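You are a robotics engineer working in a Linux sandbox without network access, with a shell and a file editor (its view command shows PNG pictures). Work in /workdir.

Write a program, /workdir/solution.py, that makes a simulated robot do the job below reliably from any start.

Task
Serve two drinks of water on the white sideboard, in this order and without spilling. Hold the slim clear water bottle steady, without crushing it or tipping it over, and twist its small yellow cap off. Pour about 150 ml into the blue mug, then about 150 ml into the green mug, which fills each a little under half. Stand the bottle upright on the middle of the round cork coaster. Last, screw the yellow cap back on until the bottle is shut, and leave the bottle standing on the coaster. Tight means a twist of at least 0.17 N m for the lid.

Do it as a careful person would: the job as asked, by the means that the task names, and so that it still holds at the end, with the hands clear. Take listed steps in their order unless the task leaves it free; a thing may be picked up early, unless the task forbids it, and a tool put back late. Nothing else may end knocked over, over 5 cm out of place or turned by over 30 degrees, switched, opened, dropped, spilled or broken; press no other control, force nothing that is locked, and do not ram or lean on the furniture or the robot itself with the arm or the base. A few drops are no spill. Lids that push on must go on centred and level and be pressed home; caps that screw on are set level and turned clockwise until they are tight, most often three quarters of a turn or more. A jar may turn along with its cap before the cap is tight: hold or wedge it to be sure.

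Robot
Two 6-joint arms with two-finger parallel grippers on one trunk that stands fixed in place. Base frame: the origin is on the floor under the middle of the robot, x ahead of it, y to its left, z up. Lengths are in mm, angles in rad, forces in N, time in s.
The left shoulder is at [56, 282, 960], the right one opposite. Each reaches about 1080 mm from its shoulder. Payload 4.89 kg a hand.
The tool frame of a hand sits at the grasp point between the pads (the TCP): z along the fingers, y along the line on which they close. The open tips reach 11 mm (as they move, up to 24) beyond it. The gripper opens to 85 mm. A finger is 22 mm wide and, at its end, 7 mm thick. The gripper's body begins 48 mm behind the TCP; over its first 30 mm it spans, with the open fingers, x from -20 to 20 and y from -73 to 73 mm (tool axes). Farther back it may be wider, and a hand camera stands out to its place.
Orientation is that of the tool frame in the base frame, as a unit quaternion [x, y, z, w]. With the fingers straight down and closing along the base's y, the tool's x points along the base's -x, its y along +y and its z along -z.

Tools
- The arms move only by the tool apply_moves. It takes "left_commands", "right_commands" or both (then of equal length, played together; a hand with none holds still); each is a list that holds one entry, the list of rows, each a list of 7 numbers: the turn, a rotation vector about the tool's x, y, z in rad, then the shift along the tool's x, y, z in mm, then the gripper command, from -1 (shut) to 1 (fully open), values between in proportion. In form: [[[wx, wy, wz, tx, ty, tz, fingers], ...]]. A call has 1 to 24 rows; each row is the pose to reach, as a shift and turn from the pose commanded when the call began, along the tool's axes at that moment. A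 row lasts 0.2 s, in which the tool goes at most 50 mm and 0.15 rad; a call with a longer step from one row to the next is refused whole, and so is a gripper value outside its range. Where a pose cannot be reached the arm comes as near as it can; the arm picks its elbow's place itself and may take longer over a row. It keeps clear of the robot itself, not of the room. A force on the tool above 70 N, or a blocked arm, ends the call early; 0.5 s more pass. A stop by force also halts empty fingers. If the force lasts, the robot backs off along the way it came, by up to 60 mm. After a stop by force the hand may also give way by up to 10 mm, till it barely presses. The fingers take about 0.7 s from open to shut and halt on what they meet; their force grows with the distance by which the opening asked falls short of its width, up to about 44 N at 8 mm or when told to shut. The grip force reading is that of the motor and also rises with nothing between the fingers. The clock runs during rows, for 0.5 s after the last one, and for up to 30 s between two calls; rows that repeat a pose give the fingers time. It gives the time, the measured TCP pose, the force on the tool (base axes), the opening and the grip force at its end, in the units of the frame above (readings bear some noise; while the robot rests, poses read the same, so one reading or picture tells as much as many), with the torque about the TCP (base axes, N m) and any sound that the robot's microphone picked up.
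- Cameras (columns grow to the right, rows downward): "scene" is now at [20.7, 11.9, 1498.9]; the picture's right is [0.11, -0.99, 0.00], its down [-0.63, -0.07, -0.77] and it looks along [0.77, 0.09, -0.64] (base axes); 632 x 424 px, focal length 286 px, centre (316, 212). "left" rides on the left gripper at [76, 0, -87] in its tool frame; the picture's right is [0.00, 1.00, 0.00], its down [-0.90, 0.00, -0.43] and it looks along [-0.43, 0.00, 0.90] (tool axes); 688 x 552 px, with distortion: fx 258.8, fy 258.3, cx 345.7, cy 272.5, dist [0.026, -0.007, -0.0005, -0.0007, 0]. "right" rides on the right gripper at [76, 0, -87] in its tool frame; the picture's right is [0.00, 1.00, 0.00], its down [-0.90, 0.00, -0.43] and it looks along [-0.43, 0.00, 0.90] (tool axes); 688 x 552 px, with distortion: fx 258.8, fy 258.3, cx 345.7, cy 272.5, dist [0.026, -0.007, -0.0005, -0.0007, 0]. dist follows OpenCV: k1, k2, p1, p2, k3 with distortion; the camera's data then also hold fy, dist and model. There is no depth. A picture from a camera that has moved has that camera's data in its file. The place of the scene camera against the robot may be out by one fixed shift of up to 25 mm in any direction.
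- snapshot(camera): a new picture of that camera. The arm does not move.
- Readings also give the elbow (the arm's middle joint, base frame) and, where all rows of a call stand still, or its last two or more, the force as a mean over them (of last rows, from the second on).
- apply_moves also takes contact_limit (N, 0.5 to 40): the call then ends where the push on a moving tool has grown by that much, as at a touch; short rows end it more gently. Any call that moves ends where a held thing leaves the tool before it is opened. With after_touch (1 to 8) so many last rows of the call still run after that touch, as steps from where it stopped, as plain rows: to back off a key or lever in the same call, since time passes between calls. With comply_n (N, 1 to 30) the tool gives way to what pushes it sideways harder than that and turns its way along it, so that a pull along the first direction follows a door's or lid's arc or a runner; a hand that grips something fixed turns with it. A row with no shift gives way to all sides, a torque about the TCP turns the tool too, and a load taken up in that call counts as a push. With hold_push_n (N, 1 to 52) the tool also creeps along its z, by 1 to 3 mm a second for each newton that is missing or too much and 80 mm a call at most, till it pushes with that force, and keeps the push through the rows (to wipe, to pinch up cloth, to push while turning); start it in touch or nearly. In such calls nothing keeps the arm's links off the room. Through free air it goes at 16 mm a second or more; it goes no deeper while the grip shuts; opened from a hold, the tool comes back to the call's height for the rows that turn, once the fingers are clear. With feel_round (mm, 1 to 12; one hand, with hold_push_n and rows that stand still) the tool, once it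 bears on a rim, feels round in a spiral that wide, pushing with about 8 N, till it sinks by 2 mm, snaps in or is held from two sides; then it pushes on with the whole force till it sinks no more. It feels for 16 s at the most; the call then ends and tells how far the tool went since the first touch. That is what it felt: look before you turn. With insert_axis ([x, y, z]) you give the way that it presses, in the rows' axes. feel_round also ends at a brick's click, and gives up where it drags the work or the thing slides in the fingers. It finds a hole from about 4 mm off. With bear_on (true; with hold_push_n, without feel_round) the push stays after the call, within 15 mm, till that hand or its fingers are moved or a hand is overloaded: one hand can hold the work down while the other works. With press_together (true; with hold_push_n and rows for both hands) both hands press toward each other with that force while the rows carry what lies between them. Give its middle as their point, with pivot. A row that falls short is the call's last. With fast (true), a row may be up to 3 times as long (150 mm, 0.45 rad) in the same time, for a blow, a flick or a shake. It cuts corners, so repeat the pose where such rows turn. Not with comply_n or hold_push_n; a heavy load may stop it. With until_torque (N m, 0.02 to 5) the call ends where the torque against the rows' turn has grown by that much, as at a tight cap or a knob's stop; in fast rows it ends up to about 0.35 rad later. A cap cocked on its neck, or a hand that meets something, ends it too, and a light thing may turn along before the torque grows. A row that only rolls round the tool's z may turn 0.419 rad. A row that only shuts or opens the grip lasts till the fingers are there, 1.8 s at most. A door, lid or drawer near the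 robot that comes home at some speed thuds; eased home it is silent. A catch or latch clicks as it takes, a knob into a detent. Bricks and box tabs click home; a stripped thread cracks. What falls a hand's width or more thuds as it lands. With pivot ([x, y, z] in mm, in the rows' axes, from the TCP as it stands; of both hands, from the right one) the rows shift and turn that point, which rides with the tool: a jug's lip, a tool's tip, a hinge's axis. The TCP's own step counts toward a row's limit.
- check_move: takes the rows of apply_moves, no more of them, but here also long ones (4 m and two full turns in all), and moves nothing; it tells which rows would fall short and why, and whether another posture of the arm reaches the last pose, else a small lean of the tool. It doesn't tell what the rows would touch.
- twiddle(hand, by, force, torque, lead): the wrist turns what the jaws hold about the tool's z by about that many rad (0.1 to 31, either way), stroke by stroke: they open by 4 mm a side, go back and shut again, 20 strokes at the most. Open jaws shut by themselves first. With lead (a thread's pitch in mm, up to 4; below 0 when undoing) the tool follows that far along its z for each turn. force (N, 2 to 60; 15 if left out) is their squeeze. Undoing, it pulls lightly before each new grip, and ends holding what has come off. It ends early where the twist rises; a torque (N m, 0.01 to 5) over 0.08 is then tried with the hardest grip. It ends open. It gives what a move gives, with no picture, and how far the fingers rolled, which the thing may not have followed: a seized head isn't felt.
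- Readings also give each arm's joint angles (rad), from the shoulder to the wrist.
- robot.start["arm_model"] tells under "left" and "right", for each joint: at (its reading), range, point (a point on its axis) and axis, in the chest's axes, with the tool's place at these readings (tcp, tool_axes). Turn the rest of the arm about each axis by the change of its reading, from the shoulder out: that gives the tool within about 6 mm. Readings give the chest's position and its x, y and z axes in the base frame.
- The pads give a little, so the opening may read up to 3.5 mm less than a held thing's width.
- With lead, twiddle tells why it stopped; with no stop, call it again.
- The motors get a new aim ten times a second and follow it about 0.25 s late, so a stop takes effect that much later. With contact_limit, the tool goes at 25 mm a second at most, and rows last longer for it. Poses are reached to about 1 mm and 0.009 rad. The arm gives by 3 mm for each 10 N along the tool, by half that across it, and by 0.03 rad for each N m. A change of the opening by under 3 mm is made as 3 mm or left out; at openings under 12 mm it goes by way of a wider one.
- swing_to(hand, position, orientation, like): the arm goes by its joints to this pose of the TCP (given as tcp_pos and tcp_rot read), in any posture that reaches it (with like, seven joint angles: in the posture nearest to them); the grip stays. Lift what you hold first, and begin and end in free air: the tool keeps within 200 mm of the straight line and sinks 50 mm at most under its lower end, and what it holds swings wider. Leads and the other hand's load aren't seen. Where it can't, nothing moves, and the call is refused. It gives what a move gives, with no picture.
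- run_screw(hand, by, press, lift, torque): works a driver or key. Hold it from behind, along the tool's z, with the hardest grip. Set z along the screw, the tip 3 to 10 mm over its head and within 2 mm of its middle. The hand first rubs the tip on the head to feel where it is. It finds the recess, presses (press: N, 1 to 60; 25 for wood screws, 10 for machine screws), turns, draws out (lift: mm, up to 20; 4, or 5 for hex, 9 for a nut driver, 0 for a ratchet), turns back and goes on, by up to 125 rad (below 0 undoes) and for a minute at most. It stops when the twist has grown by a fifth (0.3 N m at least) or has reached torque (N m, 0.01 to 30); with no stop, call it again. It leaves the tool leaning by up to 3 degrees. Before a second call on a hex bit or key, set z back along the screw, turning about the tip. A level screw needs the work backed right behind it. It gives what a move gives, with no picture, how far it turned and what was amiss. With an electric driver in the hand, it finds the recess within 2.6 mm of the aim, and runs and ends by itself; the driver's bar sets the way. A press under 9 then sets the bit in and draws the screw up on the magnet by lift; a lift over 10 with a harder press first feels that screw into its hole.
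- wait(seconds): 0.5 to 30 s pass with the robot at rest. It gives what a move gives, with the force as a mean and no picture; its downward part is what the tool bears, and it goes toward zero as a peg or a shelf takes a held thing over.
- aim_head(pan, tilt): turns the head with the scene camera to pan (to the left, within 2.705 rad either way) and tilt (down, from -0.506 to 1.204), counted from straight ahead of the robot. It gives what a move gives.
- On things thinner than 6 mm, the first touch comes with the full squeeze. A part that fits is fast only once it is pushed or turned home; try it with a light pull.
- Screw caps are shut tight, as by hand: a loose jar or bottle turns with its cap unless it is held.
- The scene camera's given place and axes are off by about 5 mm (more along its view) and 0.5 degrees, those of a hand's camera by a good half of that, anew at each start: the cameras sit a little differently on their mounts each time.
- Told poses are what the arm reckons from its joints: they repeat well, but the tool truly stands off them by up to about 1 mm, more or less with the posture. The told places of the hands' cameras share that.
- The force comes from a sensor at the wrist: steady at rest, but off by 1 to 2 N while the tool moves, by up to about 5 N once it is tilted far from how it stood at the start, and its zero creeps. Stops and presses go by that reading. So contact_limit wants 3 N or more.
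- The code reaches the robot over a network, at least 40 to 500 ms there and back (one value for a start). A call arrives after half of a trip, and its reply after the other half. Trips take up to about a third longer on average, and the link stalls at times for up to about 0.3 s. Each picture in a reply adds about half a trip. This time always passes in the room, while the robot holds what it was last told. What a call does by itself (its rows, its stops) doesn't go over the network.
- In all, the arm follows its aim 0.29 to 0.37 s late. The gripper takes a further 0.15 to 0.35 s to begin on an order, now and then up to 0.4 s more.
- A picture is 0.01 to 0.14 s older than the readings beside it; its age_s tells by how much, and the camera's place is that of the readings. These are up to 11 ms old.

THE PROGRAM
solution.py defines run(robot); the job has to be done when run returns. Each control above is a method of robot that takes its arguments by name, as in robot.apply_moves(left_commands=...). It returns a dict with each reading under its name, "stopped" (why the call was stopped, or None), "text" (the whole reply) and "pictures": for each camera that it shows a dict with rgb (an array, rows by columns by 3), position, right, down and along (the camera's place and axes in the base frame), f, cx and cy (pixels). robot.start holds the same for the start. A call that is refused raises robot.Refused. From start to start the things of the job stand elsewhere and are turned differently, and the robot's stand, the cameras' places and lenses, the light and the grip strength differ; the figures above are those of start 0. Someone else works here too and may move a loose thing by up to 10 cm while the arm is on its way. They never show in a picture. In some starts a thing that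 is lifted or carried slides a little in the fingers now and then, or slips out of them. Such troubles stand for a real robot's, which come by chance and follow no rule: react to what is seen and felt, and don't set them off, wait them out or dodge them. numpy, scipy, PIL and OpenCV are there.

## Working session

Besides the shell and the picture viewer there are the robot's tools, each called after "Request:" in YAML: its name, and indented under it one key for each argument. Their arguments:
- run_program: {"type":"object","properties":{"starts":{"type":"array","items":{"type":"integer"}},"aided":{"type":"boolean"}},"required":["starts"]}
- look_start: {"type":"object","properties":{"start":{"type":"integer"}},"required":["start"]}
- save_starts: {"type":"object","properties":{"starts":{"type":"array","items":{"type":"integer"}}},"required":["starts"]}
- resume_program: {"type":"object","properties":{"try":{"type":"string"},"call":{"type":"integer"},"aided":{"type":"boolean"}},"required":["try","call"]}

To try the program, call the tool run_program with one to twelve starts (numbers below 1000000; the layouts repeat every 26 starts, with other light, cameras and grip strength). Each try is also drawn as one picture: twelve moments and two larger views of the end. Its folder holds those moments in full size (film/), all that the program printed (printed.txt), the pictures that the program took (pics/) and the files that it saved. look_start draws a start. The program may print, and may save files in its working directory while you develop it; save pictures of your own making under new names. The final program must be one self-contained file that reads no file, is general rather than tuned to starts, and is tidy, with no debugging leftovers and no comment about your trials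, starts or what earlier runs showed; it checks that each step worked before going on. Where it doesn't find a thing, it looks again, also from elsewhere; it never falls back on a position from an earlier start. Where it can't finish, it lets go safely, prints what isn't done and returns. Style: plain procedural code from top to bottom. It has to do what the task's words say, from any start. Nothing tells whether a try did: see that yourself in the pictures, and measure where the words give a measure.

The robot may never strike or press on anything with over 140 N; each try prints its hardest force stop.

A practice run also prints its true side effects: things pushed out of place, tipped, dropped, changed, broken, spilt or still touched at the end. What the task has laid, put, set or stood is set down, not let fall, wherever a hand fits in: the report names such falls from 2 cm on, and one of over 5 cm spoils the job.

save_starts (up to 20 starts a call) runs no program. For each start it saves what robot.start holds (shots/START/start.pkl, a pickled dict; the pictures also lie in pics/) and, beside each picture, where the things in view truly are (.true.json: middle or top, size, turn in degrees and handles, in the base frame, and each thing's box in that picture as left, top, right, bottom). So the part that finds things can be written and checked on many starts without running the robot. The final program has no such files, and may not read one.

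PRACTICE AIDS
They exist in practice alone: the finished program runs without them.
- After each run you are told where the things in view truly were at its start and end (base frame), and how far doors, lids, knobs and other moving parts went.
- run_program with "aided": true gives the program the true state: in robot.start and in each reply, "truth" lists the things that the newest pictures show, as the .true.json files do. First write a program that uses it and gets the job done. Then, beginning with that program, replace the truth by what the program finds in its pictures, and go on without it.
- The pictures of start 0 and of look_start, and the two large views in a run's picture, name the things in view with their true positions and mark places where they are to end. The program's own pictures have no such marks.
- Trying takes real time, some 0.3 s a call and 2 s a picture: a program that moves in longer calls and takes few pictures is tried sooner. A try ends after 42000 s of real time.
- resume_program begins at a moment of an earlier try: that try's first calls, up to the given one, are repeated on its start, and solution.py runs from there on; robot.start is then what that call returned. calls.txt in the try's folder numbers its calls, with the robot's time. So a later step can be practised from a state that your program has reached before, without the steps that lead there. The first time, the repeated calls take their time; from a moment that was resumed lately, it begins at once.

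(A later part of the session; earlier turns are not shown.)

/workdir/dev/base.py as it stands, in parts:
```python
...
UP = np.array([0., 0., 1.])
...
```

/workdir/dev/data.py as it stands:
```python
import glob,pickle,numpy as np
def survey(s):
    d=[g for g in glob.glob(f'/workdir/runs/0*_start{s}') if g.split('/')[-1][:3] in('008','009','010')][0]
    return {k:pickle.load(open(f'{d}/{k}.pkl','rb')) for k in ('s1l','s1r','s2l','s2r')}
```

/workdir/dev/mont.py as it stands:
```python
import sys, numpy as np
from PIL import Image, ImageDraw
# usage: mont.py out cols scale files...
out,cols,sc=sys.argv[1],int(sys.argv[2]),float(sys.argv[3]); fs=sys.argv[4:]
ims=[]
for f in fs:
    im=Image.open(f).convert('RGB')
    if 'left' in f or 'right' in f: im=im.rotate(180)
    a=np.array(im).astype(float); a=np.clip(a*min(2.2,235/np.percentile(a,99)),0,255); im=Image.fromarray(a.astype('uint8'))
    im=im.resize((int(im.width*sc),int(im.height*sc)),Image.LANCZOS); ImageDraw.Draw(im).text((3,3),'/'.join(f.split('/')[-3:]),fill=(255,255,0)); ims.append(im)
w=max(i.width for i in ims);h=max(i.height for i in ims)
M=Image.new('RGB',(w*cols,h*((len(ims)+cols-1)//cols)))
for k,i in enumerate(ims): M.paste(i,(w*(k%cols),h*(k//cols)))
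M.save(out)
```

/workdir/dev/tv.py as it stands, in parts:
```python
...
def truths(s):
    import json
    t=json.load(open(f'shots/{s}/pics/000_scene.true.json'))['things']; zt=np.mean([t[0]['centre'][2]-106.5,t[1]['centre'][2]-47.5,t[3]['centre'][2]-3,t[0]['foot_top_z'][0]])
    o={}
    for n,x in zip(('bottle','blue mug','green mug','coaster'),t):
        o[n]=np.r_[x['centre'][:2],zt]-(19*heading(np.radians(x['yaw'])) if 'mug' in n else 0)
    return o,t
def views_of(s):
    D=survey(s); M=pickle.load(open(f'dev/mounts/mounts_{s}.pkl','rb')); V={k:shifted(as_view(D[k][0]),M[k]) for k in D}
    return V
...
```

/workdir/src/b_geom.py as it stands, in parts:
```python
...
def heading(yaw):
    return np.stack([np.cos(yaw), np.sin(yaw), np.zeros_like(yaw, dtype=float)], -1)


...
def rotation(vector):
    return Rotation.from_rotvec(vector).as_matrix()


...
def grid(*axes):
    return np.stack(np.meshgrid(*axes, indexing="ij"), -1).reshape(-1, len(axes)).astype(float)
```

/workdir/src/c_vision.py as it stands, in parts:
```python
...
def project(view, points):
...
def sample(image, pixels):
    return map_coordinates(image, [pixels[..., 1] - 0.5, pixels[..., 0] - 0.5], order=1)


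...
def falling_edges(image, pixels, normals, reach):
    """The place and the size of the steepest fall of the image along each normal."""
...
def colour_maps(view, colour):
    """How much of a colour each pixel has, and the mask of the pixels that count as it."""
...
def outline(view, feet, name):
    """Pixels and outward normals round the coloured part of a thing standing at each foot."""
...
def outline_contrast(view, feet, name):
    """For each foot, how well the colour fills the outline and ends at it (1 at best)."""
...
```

View /tmp/m.png

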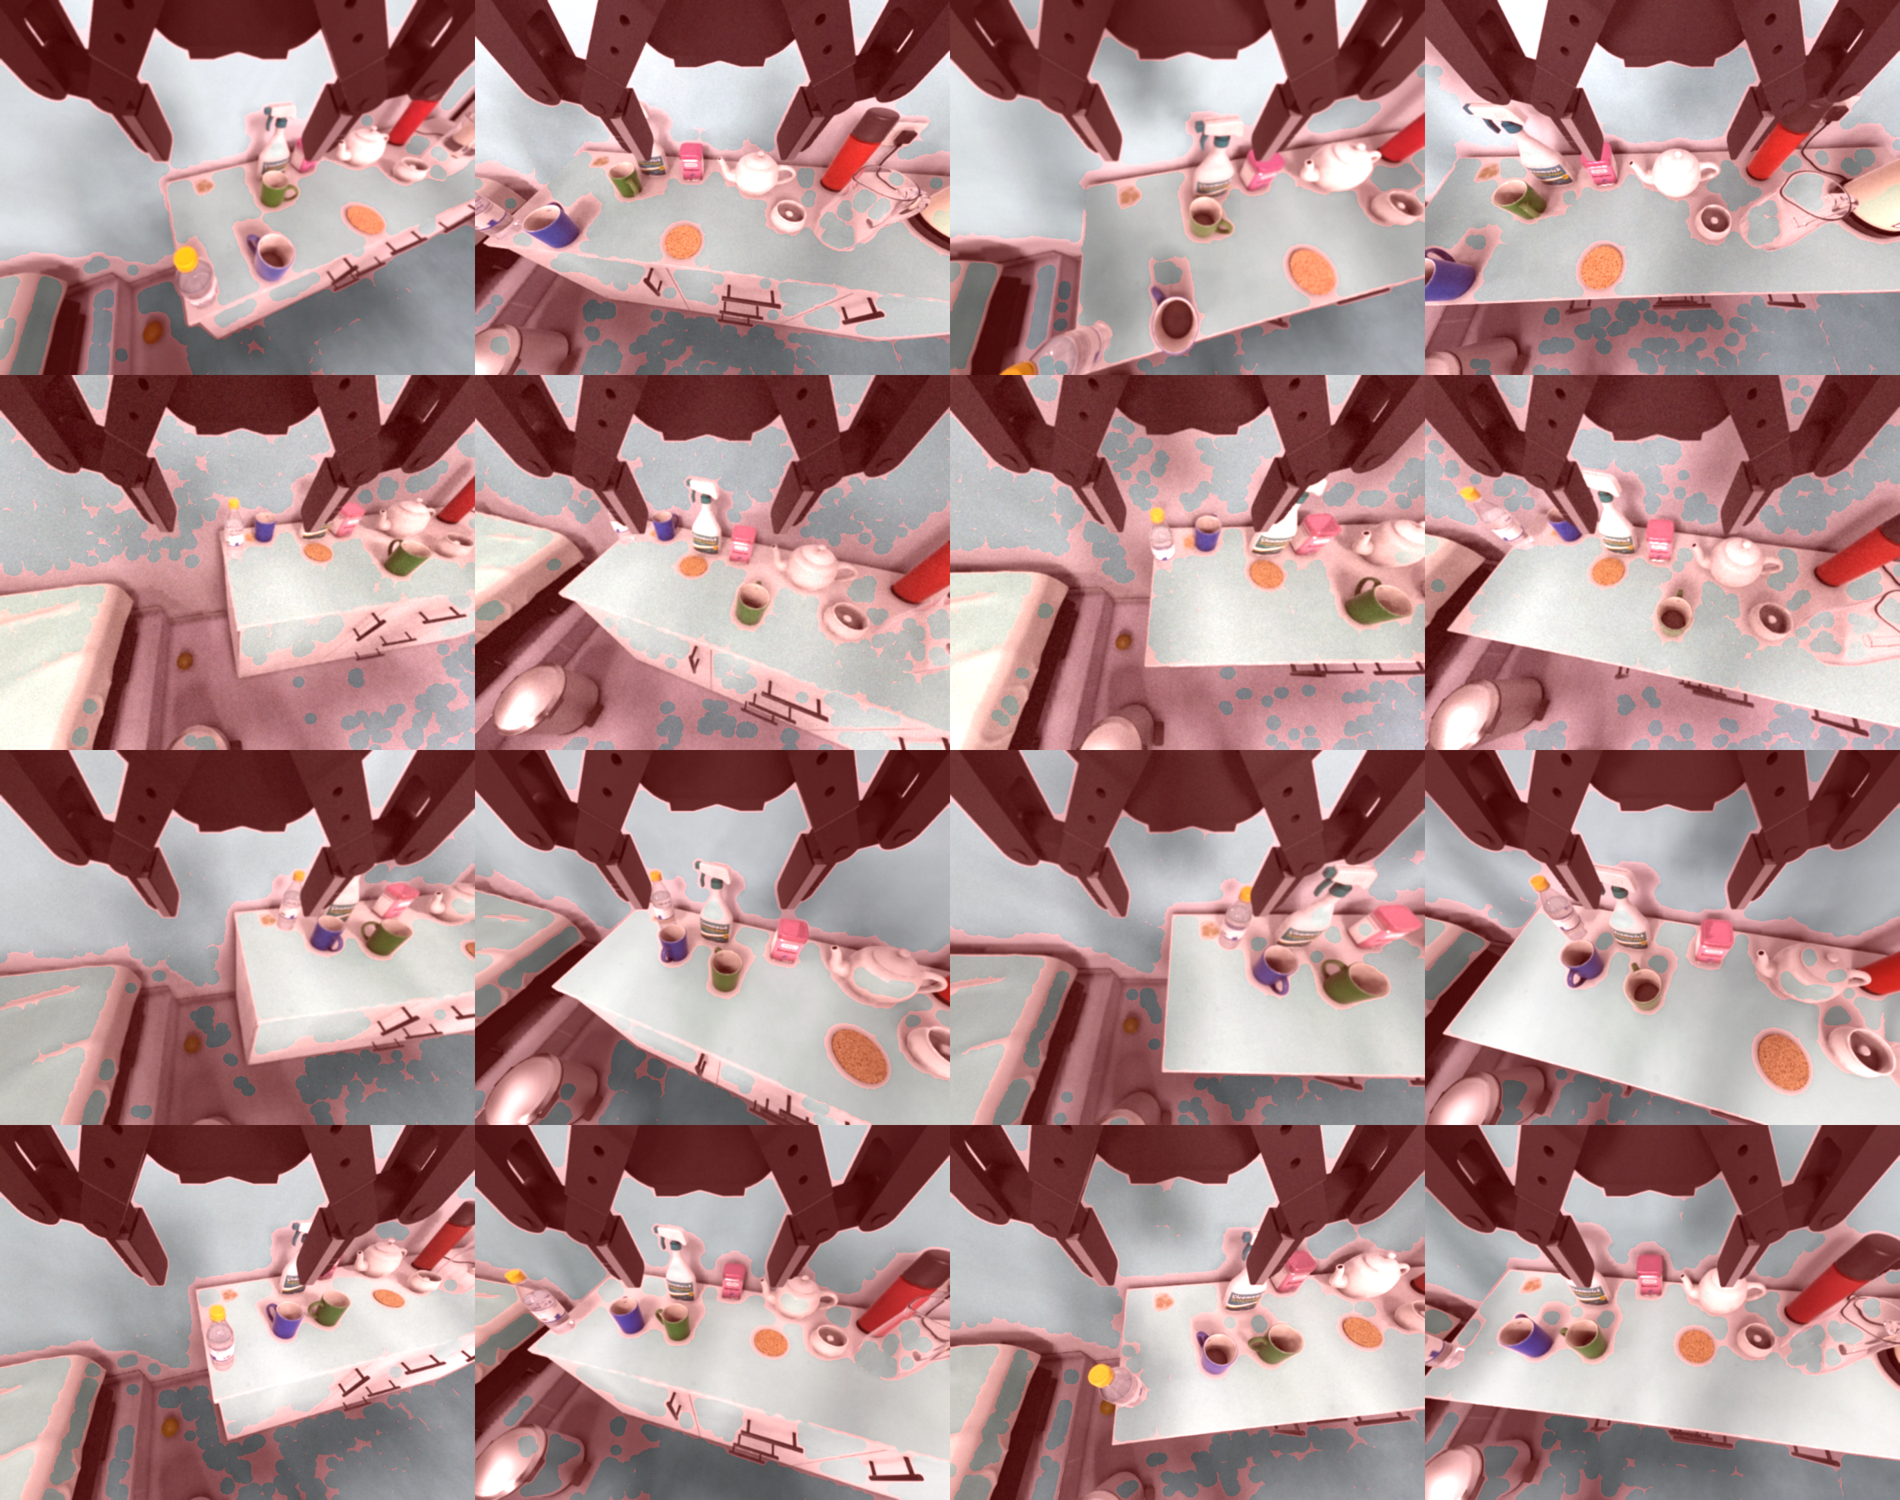

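```bash
cd /workdir && cat > dev/hull.py <<'E'
from tv import *
from PIL import Image
def busy(view):
    rgb=view['rgb']+0.15
    gy,gx=np.gradient(10000*np.log(cv2.GaussianBlur(rgb.mean(2),(0,0),1.0)))
    edges=cv2.Canny(gx.astype(np.int16),gy.astype(np.int16),110,250,L2gradient=True)
    m=(edges>0)|(np.ptp(rgb,axis=2)>0.25*rgb.max(2))|(rgb.mean(2)<0.5)
    return cv2.morphologyEx(m.astype(np.float32),cv2.MORPH_CLOSE,cv2.getStructuringElement(cv2.MORPH_ELLIPSE,(29,29)))
def in_view(view,pix):
    h,w=view['rgb'].shape[:2]
    return (pix[...,0]>1)&(pix[...,0]<w-1)&(pix[...,1]>1)&(pix[...,1]<h-1)
def board(views,z):
    best=(-1,)
    ahead,across=np.arange(450,1300,4),np.arange(-500,750,4)
    flat=grid(ahead,across,[z])
    for yaw in np.arange(-0.3,0.3,0.008):
        pts=flat@rotation(UP*yaw).T
        tops=np.array([np.log(0.15+map_coordinates(v['rgb'][...,1],project(v,pts).T[::-1]-0.5,order=1,mode='nearest')).reshape(len(ahead),-1) for v in views])
        along=np.clip(abs(np.gradient(tops,axis=1)),0,0.04).mean((0,2))
        deep=round(450/4)
        pair=along[:-deep]+along[deep:]
        i=pair.argmax()
        if pair[i]>best[0]:
            j=np.clip(abs(np.gradient(tops[:,i:i+deep],axis=2)),0,0.04).mean((0,1))
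            j=j-np.roll(j,5)
            j=np.where(across>0,j,0).argmax()
            best=(pair[i],yaw,ahead[i],across[j])
    return best[1:]
if __name__=='__main__':
  M=np.zeros((7*215,4*400,3),'uint8')
  for s in range(26):
    V=views_of(s); T,_=truths(s); z=T['bottle'][2]
    t0=time.time(); yaw,fr,le=board(list(V.values()),z); t1=time.time()
    xs,ys,zs=np.arange(500,1200,10),np.arange(-720,600,10),np.arange(10,320,10)
    P=grid(xs,ys,zs+z); occ=np.ones(len(P),bool)
    for v in V.values():
        pix=project(v,P); occ&=(sample(1-busy(v),pix)<0.5)
    occ=occ.reshape(len(xs),len(ys),-1)
    H=np.cumprod(occ,2).sum(2)*10
    im=cv2.applyColorMap(np.clip(H*0.8,0,255).astype('uint8'),cv2.COLORMAP_TURBO)[::-1,::-1,::-1]
    im=cv2.resize(im,None,fx=3,fy=3,interpolation=cv2.INTER_NEAREST)
    px=lambda p:(int((595-p[1])*.3),int((1195-p[0])*.3))
    D=survey(s)
    for x in D['s2r'][2]+D['s2l'][2]:
        if 'size' in x and x['foot_top_z'][0]<z+5:
            cv2.ellipse(im,px(x['centre']),(int(x['size'][0]*.15),int(x['size'][1]*.15)),90-x['yaw'],0,360,(255,255,255),1)
    Rz=rotation(UP*yaw)
    cv2.polylines(im,[np.array([px(Rz@[a,b,0]) for a,b in((fr,-700),(fr,le),(fr+450,le),(fr+450,-700))])],False,(255,0,255))
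    cv2.putText(im,str(s),(5,20),0,.6,(255,255,0),2)
    M[215*(s//4):215*(s//4)+210,400*(s%4):400*(s%4)+396]=im
    sp=[x for x in D['s2r'][2]+D['s2l'][2] if x['name']=='teapot']
    print(s,round(np.degrees(yaw),1),fr,le,round(t1-t0,1),sp and (Rz.T@sp[0]['centre']-[fr,le,z],sp[0]['yaw']+90))
  Image.fromarray(M).save('/tmp/m.png')
E
python3 dev/hull.py
```

```text
0 4.8 638 296 1.6 []
1 6.6 598 320 1.5 (array([ 306.3, -741.5,   58.7]), 7.0)
2 0.2 670 380 1.5 []
3 -5.3 606 396 1.5 (array([ 313.1, -702.9,   59.8]), -5.0)
4 4.4 662 384 1.6 []
5 1.1 658 352 1.5 []
6 -4.8 650 316 1.5 []
7 5.7 650 312 1.4 []
8 0.7 626 364 1.5 (array([ 312. , -702.3,   59.2]), 0.0)
9 -6.2 630 324 1.5 (array([ 311.1, -700.8,   59.2]), -6.0)
10 -0.7 598 360 1.4 []
11 1.6 614 376 1.5 (array([ 311.1, -706. ,   59.8]), 2.0)
12 -6.6 586 288 1.5 []
13 6.6 678 380 1.5 []
14 -4.4 654 340 1.5 (array([ 311.9, -723.8,   59.2]), -4.0)
15 4.8 642 304 1.5 (array([ 316.7, -705.9,   58.8]), 5.0)
16 0.7 666 324 1.5 []
17 6.2 634 400 1.5 (array([ 312.7, -713.9,   59.8]), 6.0)
18 -3.4 590 308 1.4 (array([ 312.2, -717.6,   59.2]), -3.0)
19 -7.6 638 360 1.5 (array([ 314.8, -720.7,   59.2]), -7.0)
20 -0.7 682 384 1.4 []
21 -1.1 634 396 1.5 (array([ 312.9, -733.1,   59.2]), -1.0)
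22 3.0 678 308 1.5 []
23 -0.7 630 328 1.5 []
24 5.3 614 344 1.5 []
25 -5.7 630 388 1.6 []
```

View /tmp/m.png

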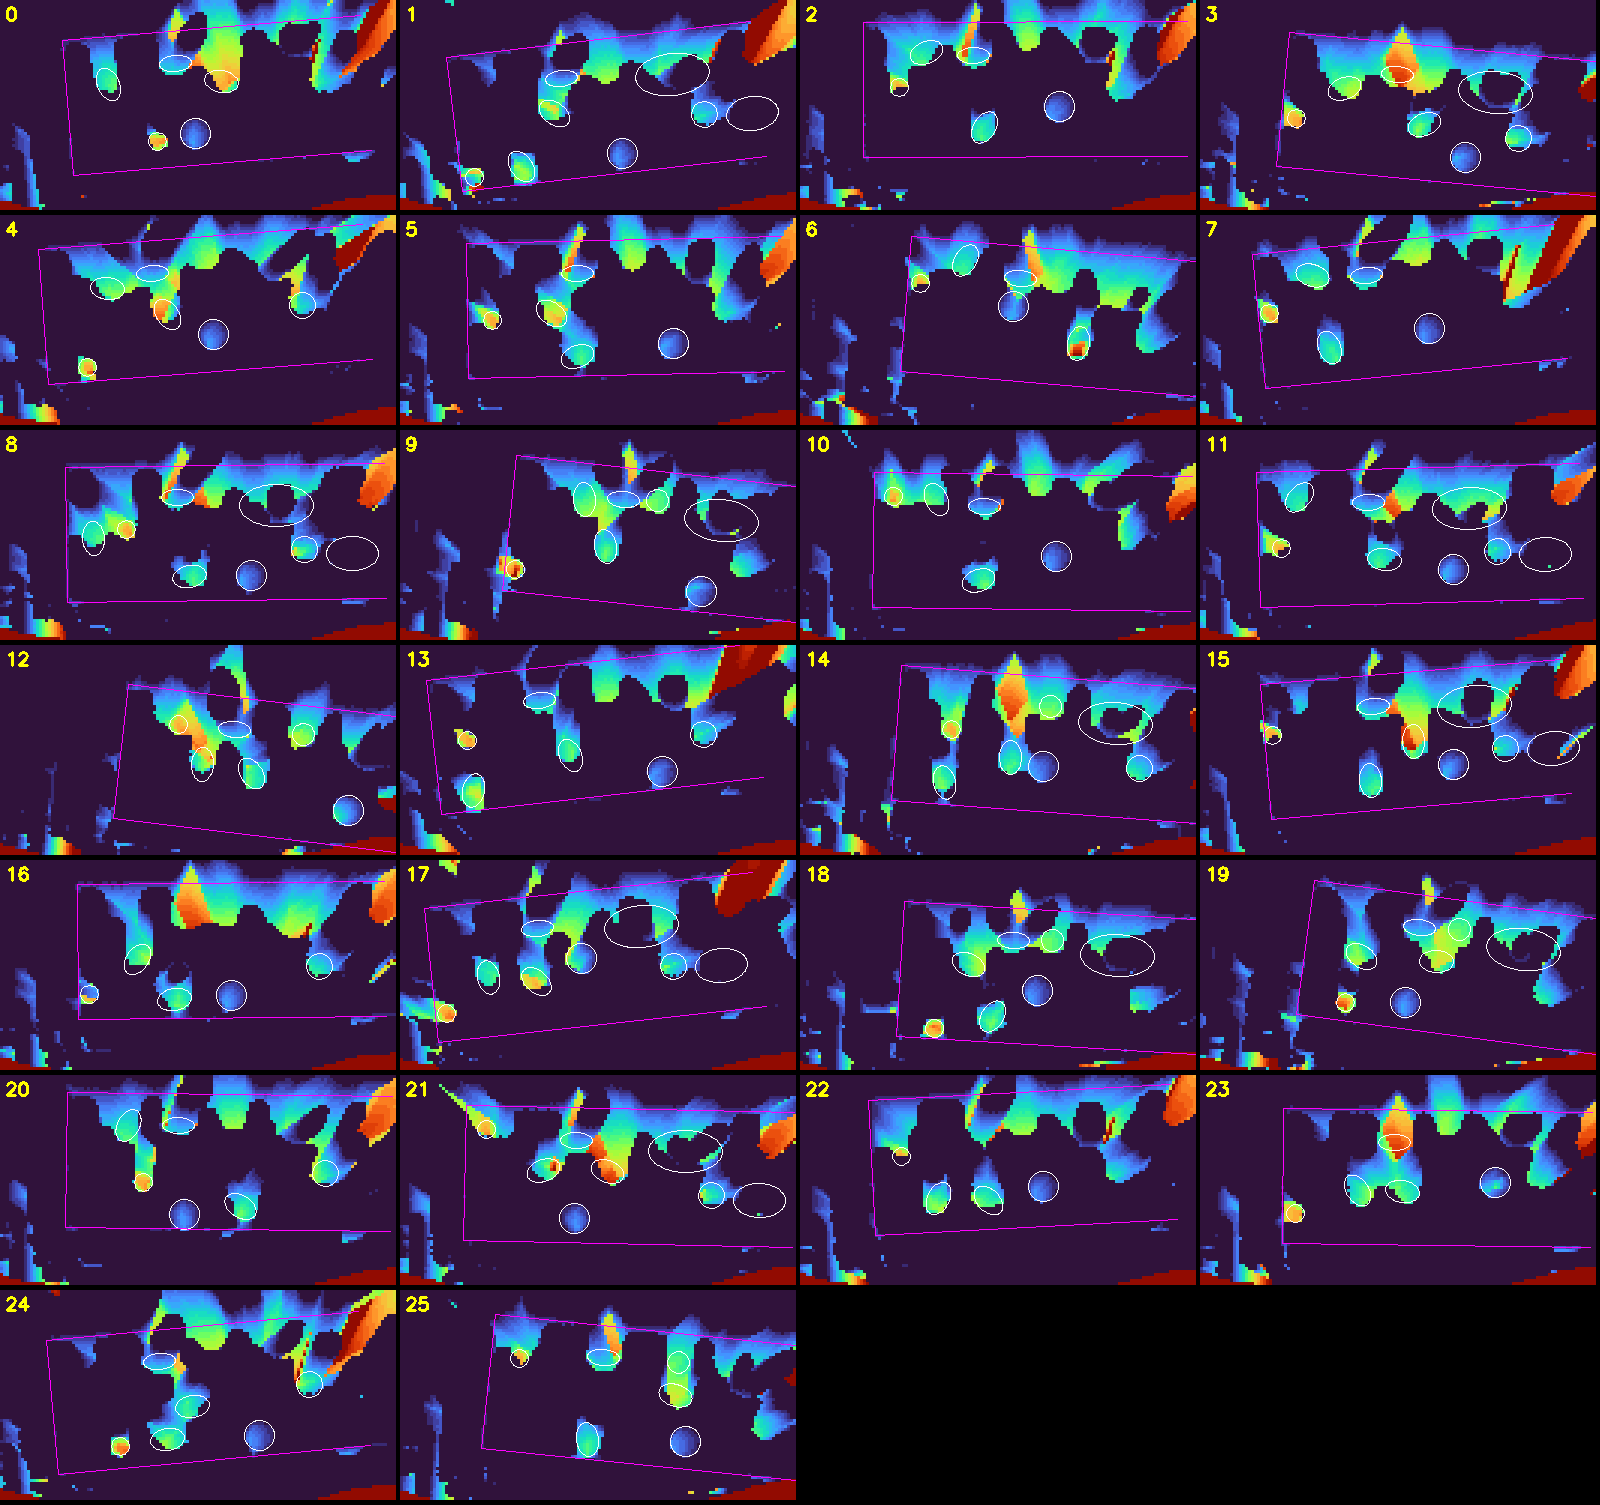

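```bash
cd /workdir && cat > dev/tune.py <<'E'
from tv import *
acc={}
for s in range(26):
    V=views_of(s); T,_=truths(s)
    for n,p in T.items():
        for k,v in V.items():
            if outline_contrast(v,p[None],n)[0]<0.5: continue
            amount,mask=colour_maps(v,LOOKS[n][0])
            pix,nor=(a[0] for a in outline(v,p[None],n))
            seen,size=falling_edges(amount,pix,nor,3)
            d=np.linalg.norm(p+UP*LOOKS[n][3]/2+UP*LOOKS[n][2]/2-v['position']); dd=(p+UP*LOOKS[n][3]-v['position'])@v['axes'][:,2]
            off=((seen-pix)*nor).sum(1)*dd/v['f']
            el=np.degrees(np.arcsin((v['position'][2]-p[2]-LOOKS[n][3]/2-LOOKS[n][2]/2)/d))
            acc.setdefault(n,[]).append(np.r_[el,d,off])
for n,a in acc.items():
    a=np.array(a); print(n)
    for lo,hi in((0,50),(50,60),(60,70),(70,90)):
        b=a[(a[:,0]>=lo)&(a[:,0]<hi)]
        if len(b): m=np.median(b,0); print(' ',lo,len(b),int(m[1]),'low',m[2:16:2],'high',m[16:30:2],'sides',m[30:])
E
python3 dev/tune.py
```

```text
bottle
  0 38 470 low [-1.6 -1.6 -1.4 -1.4 -1.4 -1.4 -1.4] high [-0.8 -0.5 -0.2 -0.  -0.1 -0.5 -1.5] sides [-0.3 -0.2 -0.2 -0.2 -0.2 -0.4 -0.9 -0.7 -0.8 -0.7 -0.8 -0.8]
  50 8 348 low [-0.8 -0.8 -0.6 -0.6 -0.7 -0.8 -0.8] high [-0.8 -1.2 -1.2 -1.  -1.1 -1.2 -1.3] sides [-0.2 -0.2 -0.3 -0.4 -0.3 -0.3 -0.7 -0.6 -0.6 -0.7 -0.6 -0.6]
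  60 4 309 low [-0.8 -1.  -1.  -0.8 -0.7 -0.7 -0.6] high [-0.3 -0.4 -0.3 -0.5 -0.9 -1.  -1. ] sides [-0.3 -0.3 -0.3 -0.2 -0.2 -0.2 -0.7 -0.6 -0.6 -0.5 -0.5 -0.6]
  70 4 300 low [ 0.2  0.1 -0.  -0.1 -0.3 -0.4 -0.3] high [-1.  -1.5 -1.5 -1.2 -1.  -1.  -0.5] sides [-0.3 -0.4 -0.4 -0.4 -0.4 -0.5  0.1  0.1  0.2  0.2  0.2  0.2]
blue mug
  0 59 652 low [-3.5 -2.9 -3.1 -3.1 -3.2 -3.6 -3.6] high [3.4 2.9 2.3 2.3 2.1 1.9 2.9] sides [-2.7 -2.5 -2.  -1.5 -0.9  1.1  1.6 -0.6 -0.8 -1.6 -1.6 -2.2]
  50 19 538 low [-2.6 -2.8 -2.7 -2.9 -2.8 -2.8 -2.5] high [2.4 2.1 2.3 1.9 2.1 2.  2.6] sides [-1.7 -1.5 -1.3 -0.9  0.3  2.2  2.  -0.3 -1.2 -1.7 -1.8 -2.1]
  60 11 491 low [-1.4 -2.3 -2.  -2.2 -2.2 -2.3 -2.3] high [3.  2.1 1.8 1.1 1.7 1.5 1.2] sides [-1.6 -1.4 -1.3 -0.3  1.2  2.3  3.8  2.5  1.3 -0.8 -0.7 -0.9]
green mug
  0 56 619 low [-2.3 -2.6 -3.1 -3.3 -3.2 -3.4 -3.5] high [3.8 2.7 2.7 2.4 2.2 2.4 2.5] sides [-2.7 -2.2 -1.9 -1.7 -1.3  0.6  1.7  0.  -0.5 -1.  -1.2 -1.7]
  50 28 536 low [-2.7 -2.9 -3.  -3.3 -3.2 -3.  -2.8] high [2.7 2.4 2.3 2.6 2.4 2.7 2.7] sides [-2.2 -1.4 -1.1 -0.7  0.   1.8  1.9 -0.  -1.1 -1.2 -1.3 -1.8]
  60 9 495 low [-1.8 -1.9 -2.1 -2.3 -2.  -2.  -3. ] high [2.5 1.8 1.8 1.5 2.  1.9 1.9] sides [-0.4 -1.5 -0.8  0.   1.3  1.4  3.2  2.1 -0.8 -1.3 -1.7 -1.5]
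  70 1 460 low [-2.1 -1.5 -2.2 -2.  -2.2 -1.8 -1.4] high [2.4 1.2 1.1 0.9 1.4 1.6 2.3] sides [-3.2 -1.1  2.2  2.4  2.3  3.1  2.5  2.2  1.1  0.1 -1.1 -1.7]
coaster
  0 37 745 low [-1.6 -2.7 -3.1 -2.5 -2.1 -2.1 -1.4] high [-0.8 -0.7 -0.7 -0.4 -0.4 -0.4 -0.2] sides []
  50 31 588 low [-0.  -0.4 -1.1 -1.1 -1.8 -1.5 -1.2] high [-0.8 -0.9 -0.8 -0.7 -0.5 -0.2 -0. ] sides []
  60 20 532 low [-0.2 -0.6 -0.8 -1.  -1.3 -0.9 -0.7] high [-0.3 -0.4 -0.5 -0.1 -0.   0.1 -0.2] sides []
  70 14 506 low [-0.5  0.   0.  -0.5 -0.7 -0.3 -0. ] high [ 0.6  0.2 -0.1  0.2 -0.2 -0.3 -1. ] sides []
```

```bash
cd /workdir && ls runs/007_start0/pics/*.png; awk 'NR%9==0' runs/007_start0/printed.txt | cut -c1-170 | head -24; python3 dev/mont.py /tmp/m.png 3 0.9 $(ls runs/007_start0/pics/*left.png | tail -3) runs/007_start0/pics/213_right.png $(ls runs/004_start0/pics/*.png | tail -2)
```

```text
runs/007_start0/pics/073_right.png
runs/007_start0/pics/084_right.png
runs/007_start0/pics/102_right.png
runs/007_start0/pics/103_left.png
runs/007_start0/pics/128_right.png
runs/007_start0/pics/143_right.png
runs/007_start0/pics/157_right.png
runs/007_start0/pics/158_left.png
runs/007_start0/pics/172_right.png
runs/007_start0/pics/211_left.png
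runs/007_start0/pics/213_right.png
50 145.4 49.89 [1.68, -1.91, -4.67] [-0.15, -0.1, 0.24] 59.3 11.5 50 
62 157.3 62.07 [1.94, -2.22, -4.68] [-0.17, -0.1, 0.27] 59.3 11.2 62 
68 168.1 67.81 [1.74, -1.93, -4.47] [-0.19, -0.07, 0.25] 59.3 11.0 68 
72 178.9 72.25 [1.61, -2.12, -5.19] [-0.19, -0.15, 0.24] 59.3 11.3 72 
75 190.2 74.99 [2.19, -2.21, -4.92] [-0.19, -0.11, 0.27] 59.3 12.3 75 
78 201.4 78.22 [1.66, -2.28, -5.01] [-0.19, -0.13, 0.26] 59.3 11.5 78 
81 213.0 80.99 [1.76, -2.11, -4.48] [-0.17, -0.09, 0.25] 59.3 11.1 81 
84 223.8 84.27 [1.92, -2.24, -4.07] [-0.14, -0.17, 0.25] 59.3 11.1 84 
87 235.0 87.19 [1.64, -2.02, -3.96] [-0.13, -0.23, 0.22] 59.3 11.3 87 
75 249.9 74.98 [1.62, -1.73, -2.77] [-0.13, -0.12, 0.24] 58.9 11.0 75 
```

View /tmp/m.png

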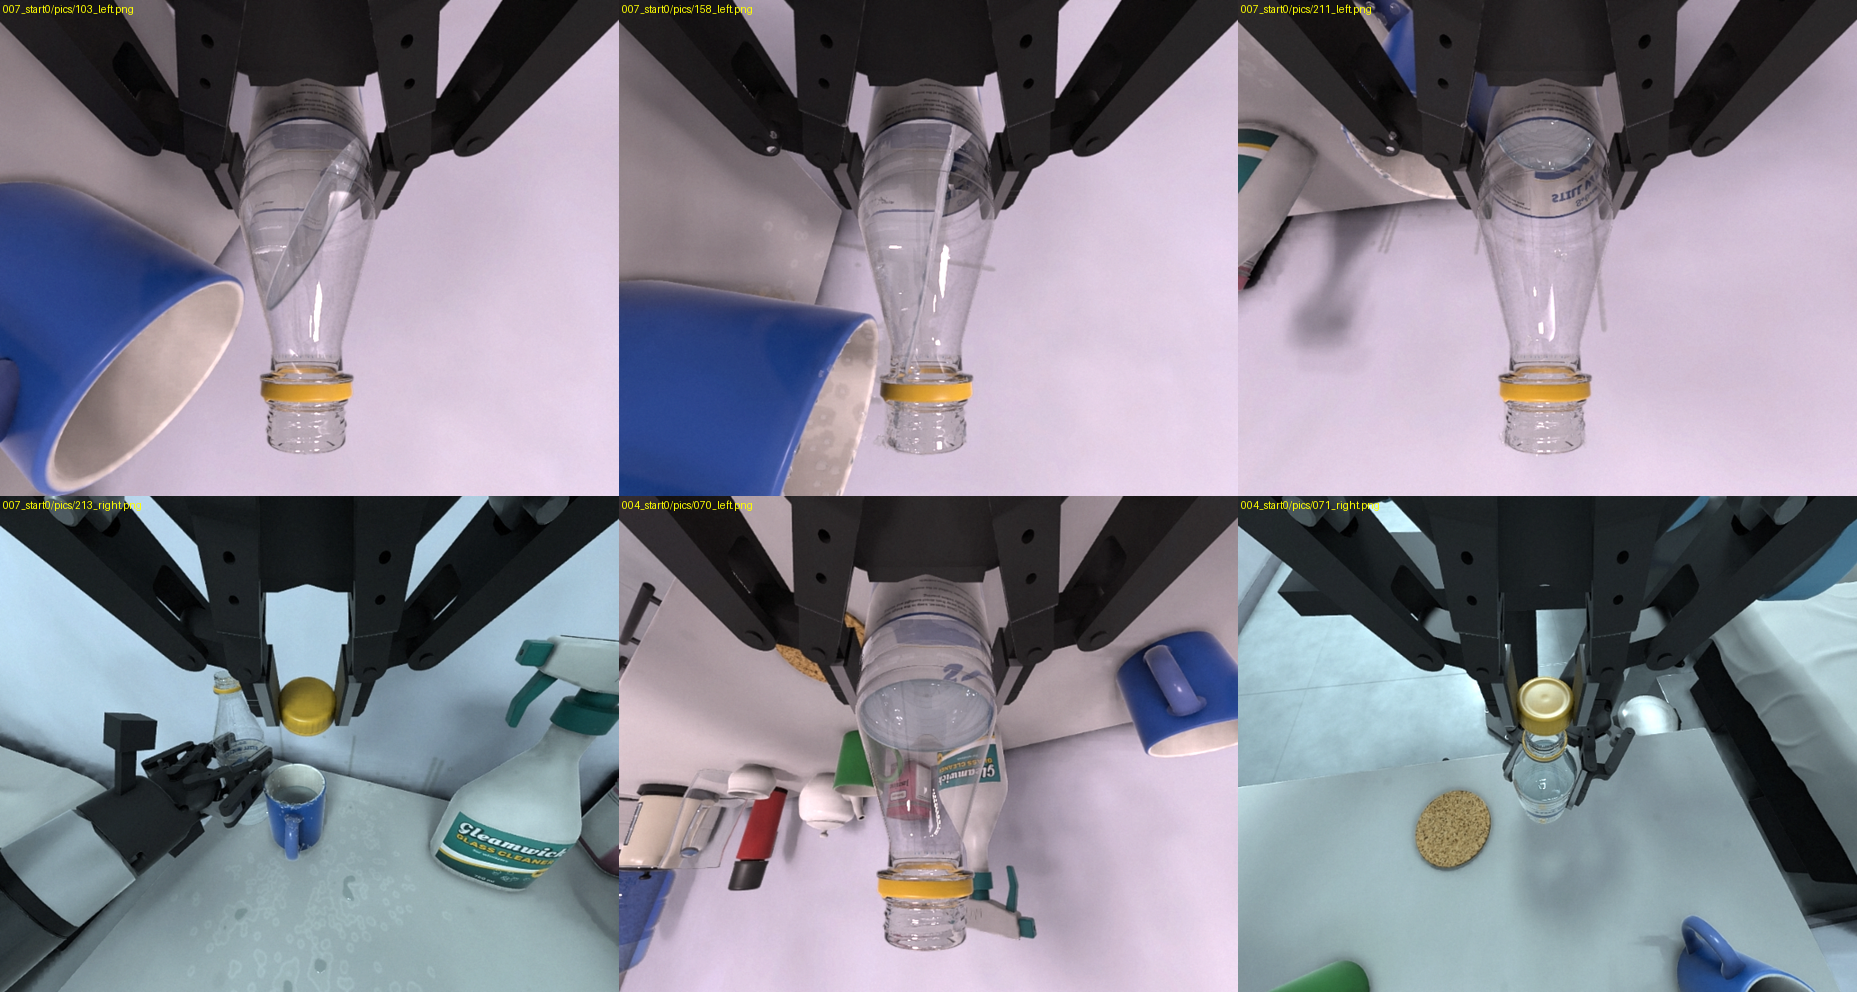

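```bash
cd /workdir && cat > dev/col.py <<'E'
from tv import *
from cam import plane
from PIL import Image
ims=[]
for s in (1,6,8,11,14,17,20,24):
    D=survey(s); V=views_of(s)
    sp=[x for x in D['s2r'][2]+D['s2l'][2] if x['name']=='spray bottle'][0]
    y=np.radians(sp['yaw']+90); c=np.r_[sp['centre'][:2],sp['foot_top_z'][0]]
    v=V['s1r']
    a,b=np.meshgrid(np.arange(-90,90,1.),np.arange(300,-20,-1.))
    P=c-25*heading(y)+a[...,None]*heading(y-np.pi/2)+b[...,None]*UP
    q=project(v,P); im=np.stack([sample(v['rgb'][...,k],q) for k in range(3)],-1)
    r,g,bb=np.moveaxis(im,2,0); m=(g>1.5*r)&(bb>1.4*r)&(abs(a)<50)
    np.set_printoptions(precision=2)
    print(s,np.median(im[m&(b<100)],0),np.median(im[m&(b>150)],0))
    r,g,bb=np.moveaxis(v['rgb'],2,0); m=(r>1.4*g)&(bb>1.1*g)&(r>.3); print('   pink',np.percentile(v['rgb'][m],[20,50,80],axis=0).ravel(),m.sum())
    im[::20,::4]=[1,0,0]
    ims.append(np.clip(im*200,0,255).astype('uint8'))
Image.fromarray(np.hstack(ims)).save('/tmp/m.png')
E
python3 dev/col.py
```

```text
1 [0.25 0.45 0.47] [nan nan nan]
   pink [0.87 0.51 0.66 0.94 0.54 0.71 1.01 0.62 0.77] 1209
6 [0.32 0.53 0.5 ] [0.28 0.64 0.62]
   pink [0.95 0.6  0.7  1.   0.63 0.73 1.07 0.68 0.78] 1058
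8 [0.35 0.65 0.6 ] [0.21 0.61 0.6 ]
   pink [0.59 0.17 0.2  0.68 0.19 0.22 0.73 0.23 0.26] 2414
11 [0.32 0.54 0.53] [0.22 0.57 0.58]
   pink [0.62 0.17 0.25 0.72 0.2  0.28 0.89 0.54 0.63] 3699
numpy/_core/fromnumeric.py:3860: RuntimeWarning: Mean of empty slice.
  return _methods._mean(a, axis=axis, dtype=dtype,
numpy/_core/_methods.py:136: RuntimeWarning: invalid value encountered in divide
  ret = um.true_divide(
Traceback (most recent call last):
  File "/workdir/dev/col.py", line 7, in <module>
    sp=[x for x in D['s2r'][2]+D['s2l'][2] if x['name']=='spray bottle'][0]
       ~~~~~~~~~~~~~~~~~~~~~~~~~~~~~~~~~~~~~~~~~~~~~~~~~~~~~~~~~~~~~~~~~^^^
IndexError: list index out of range
```

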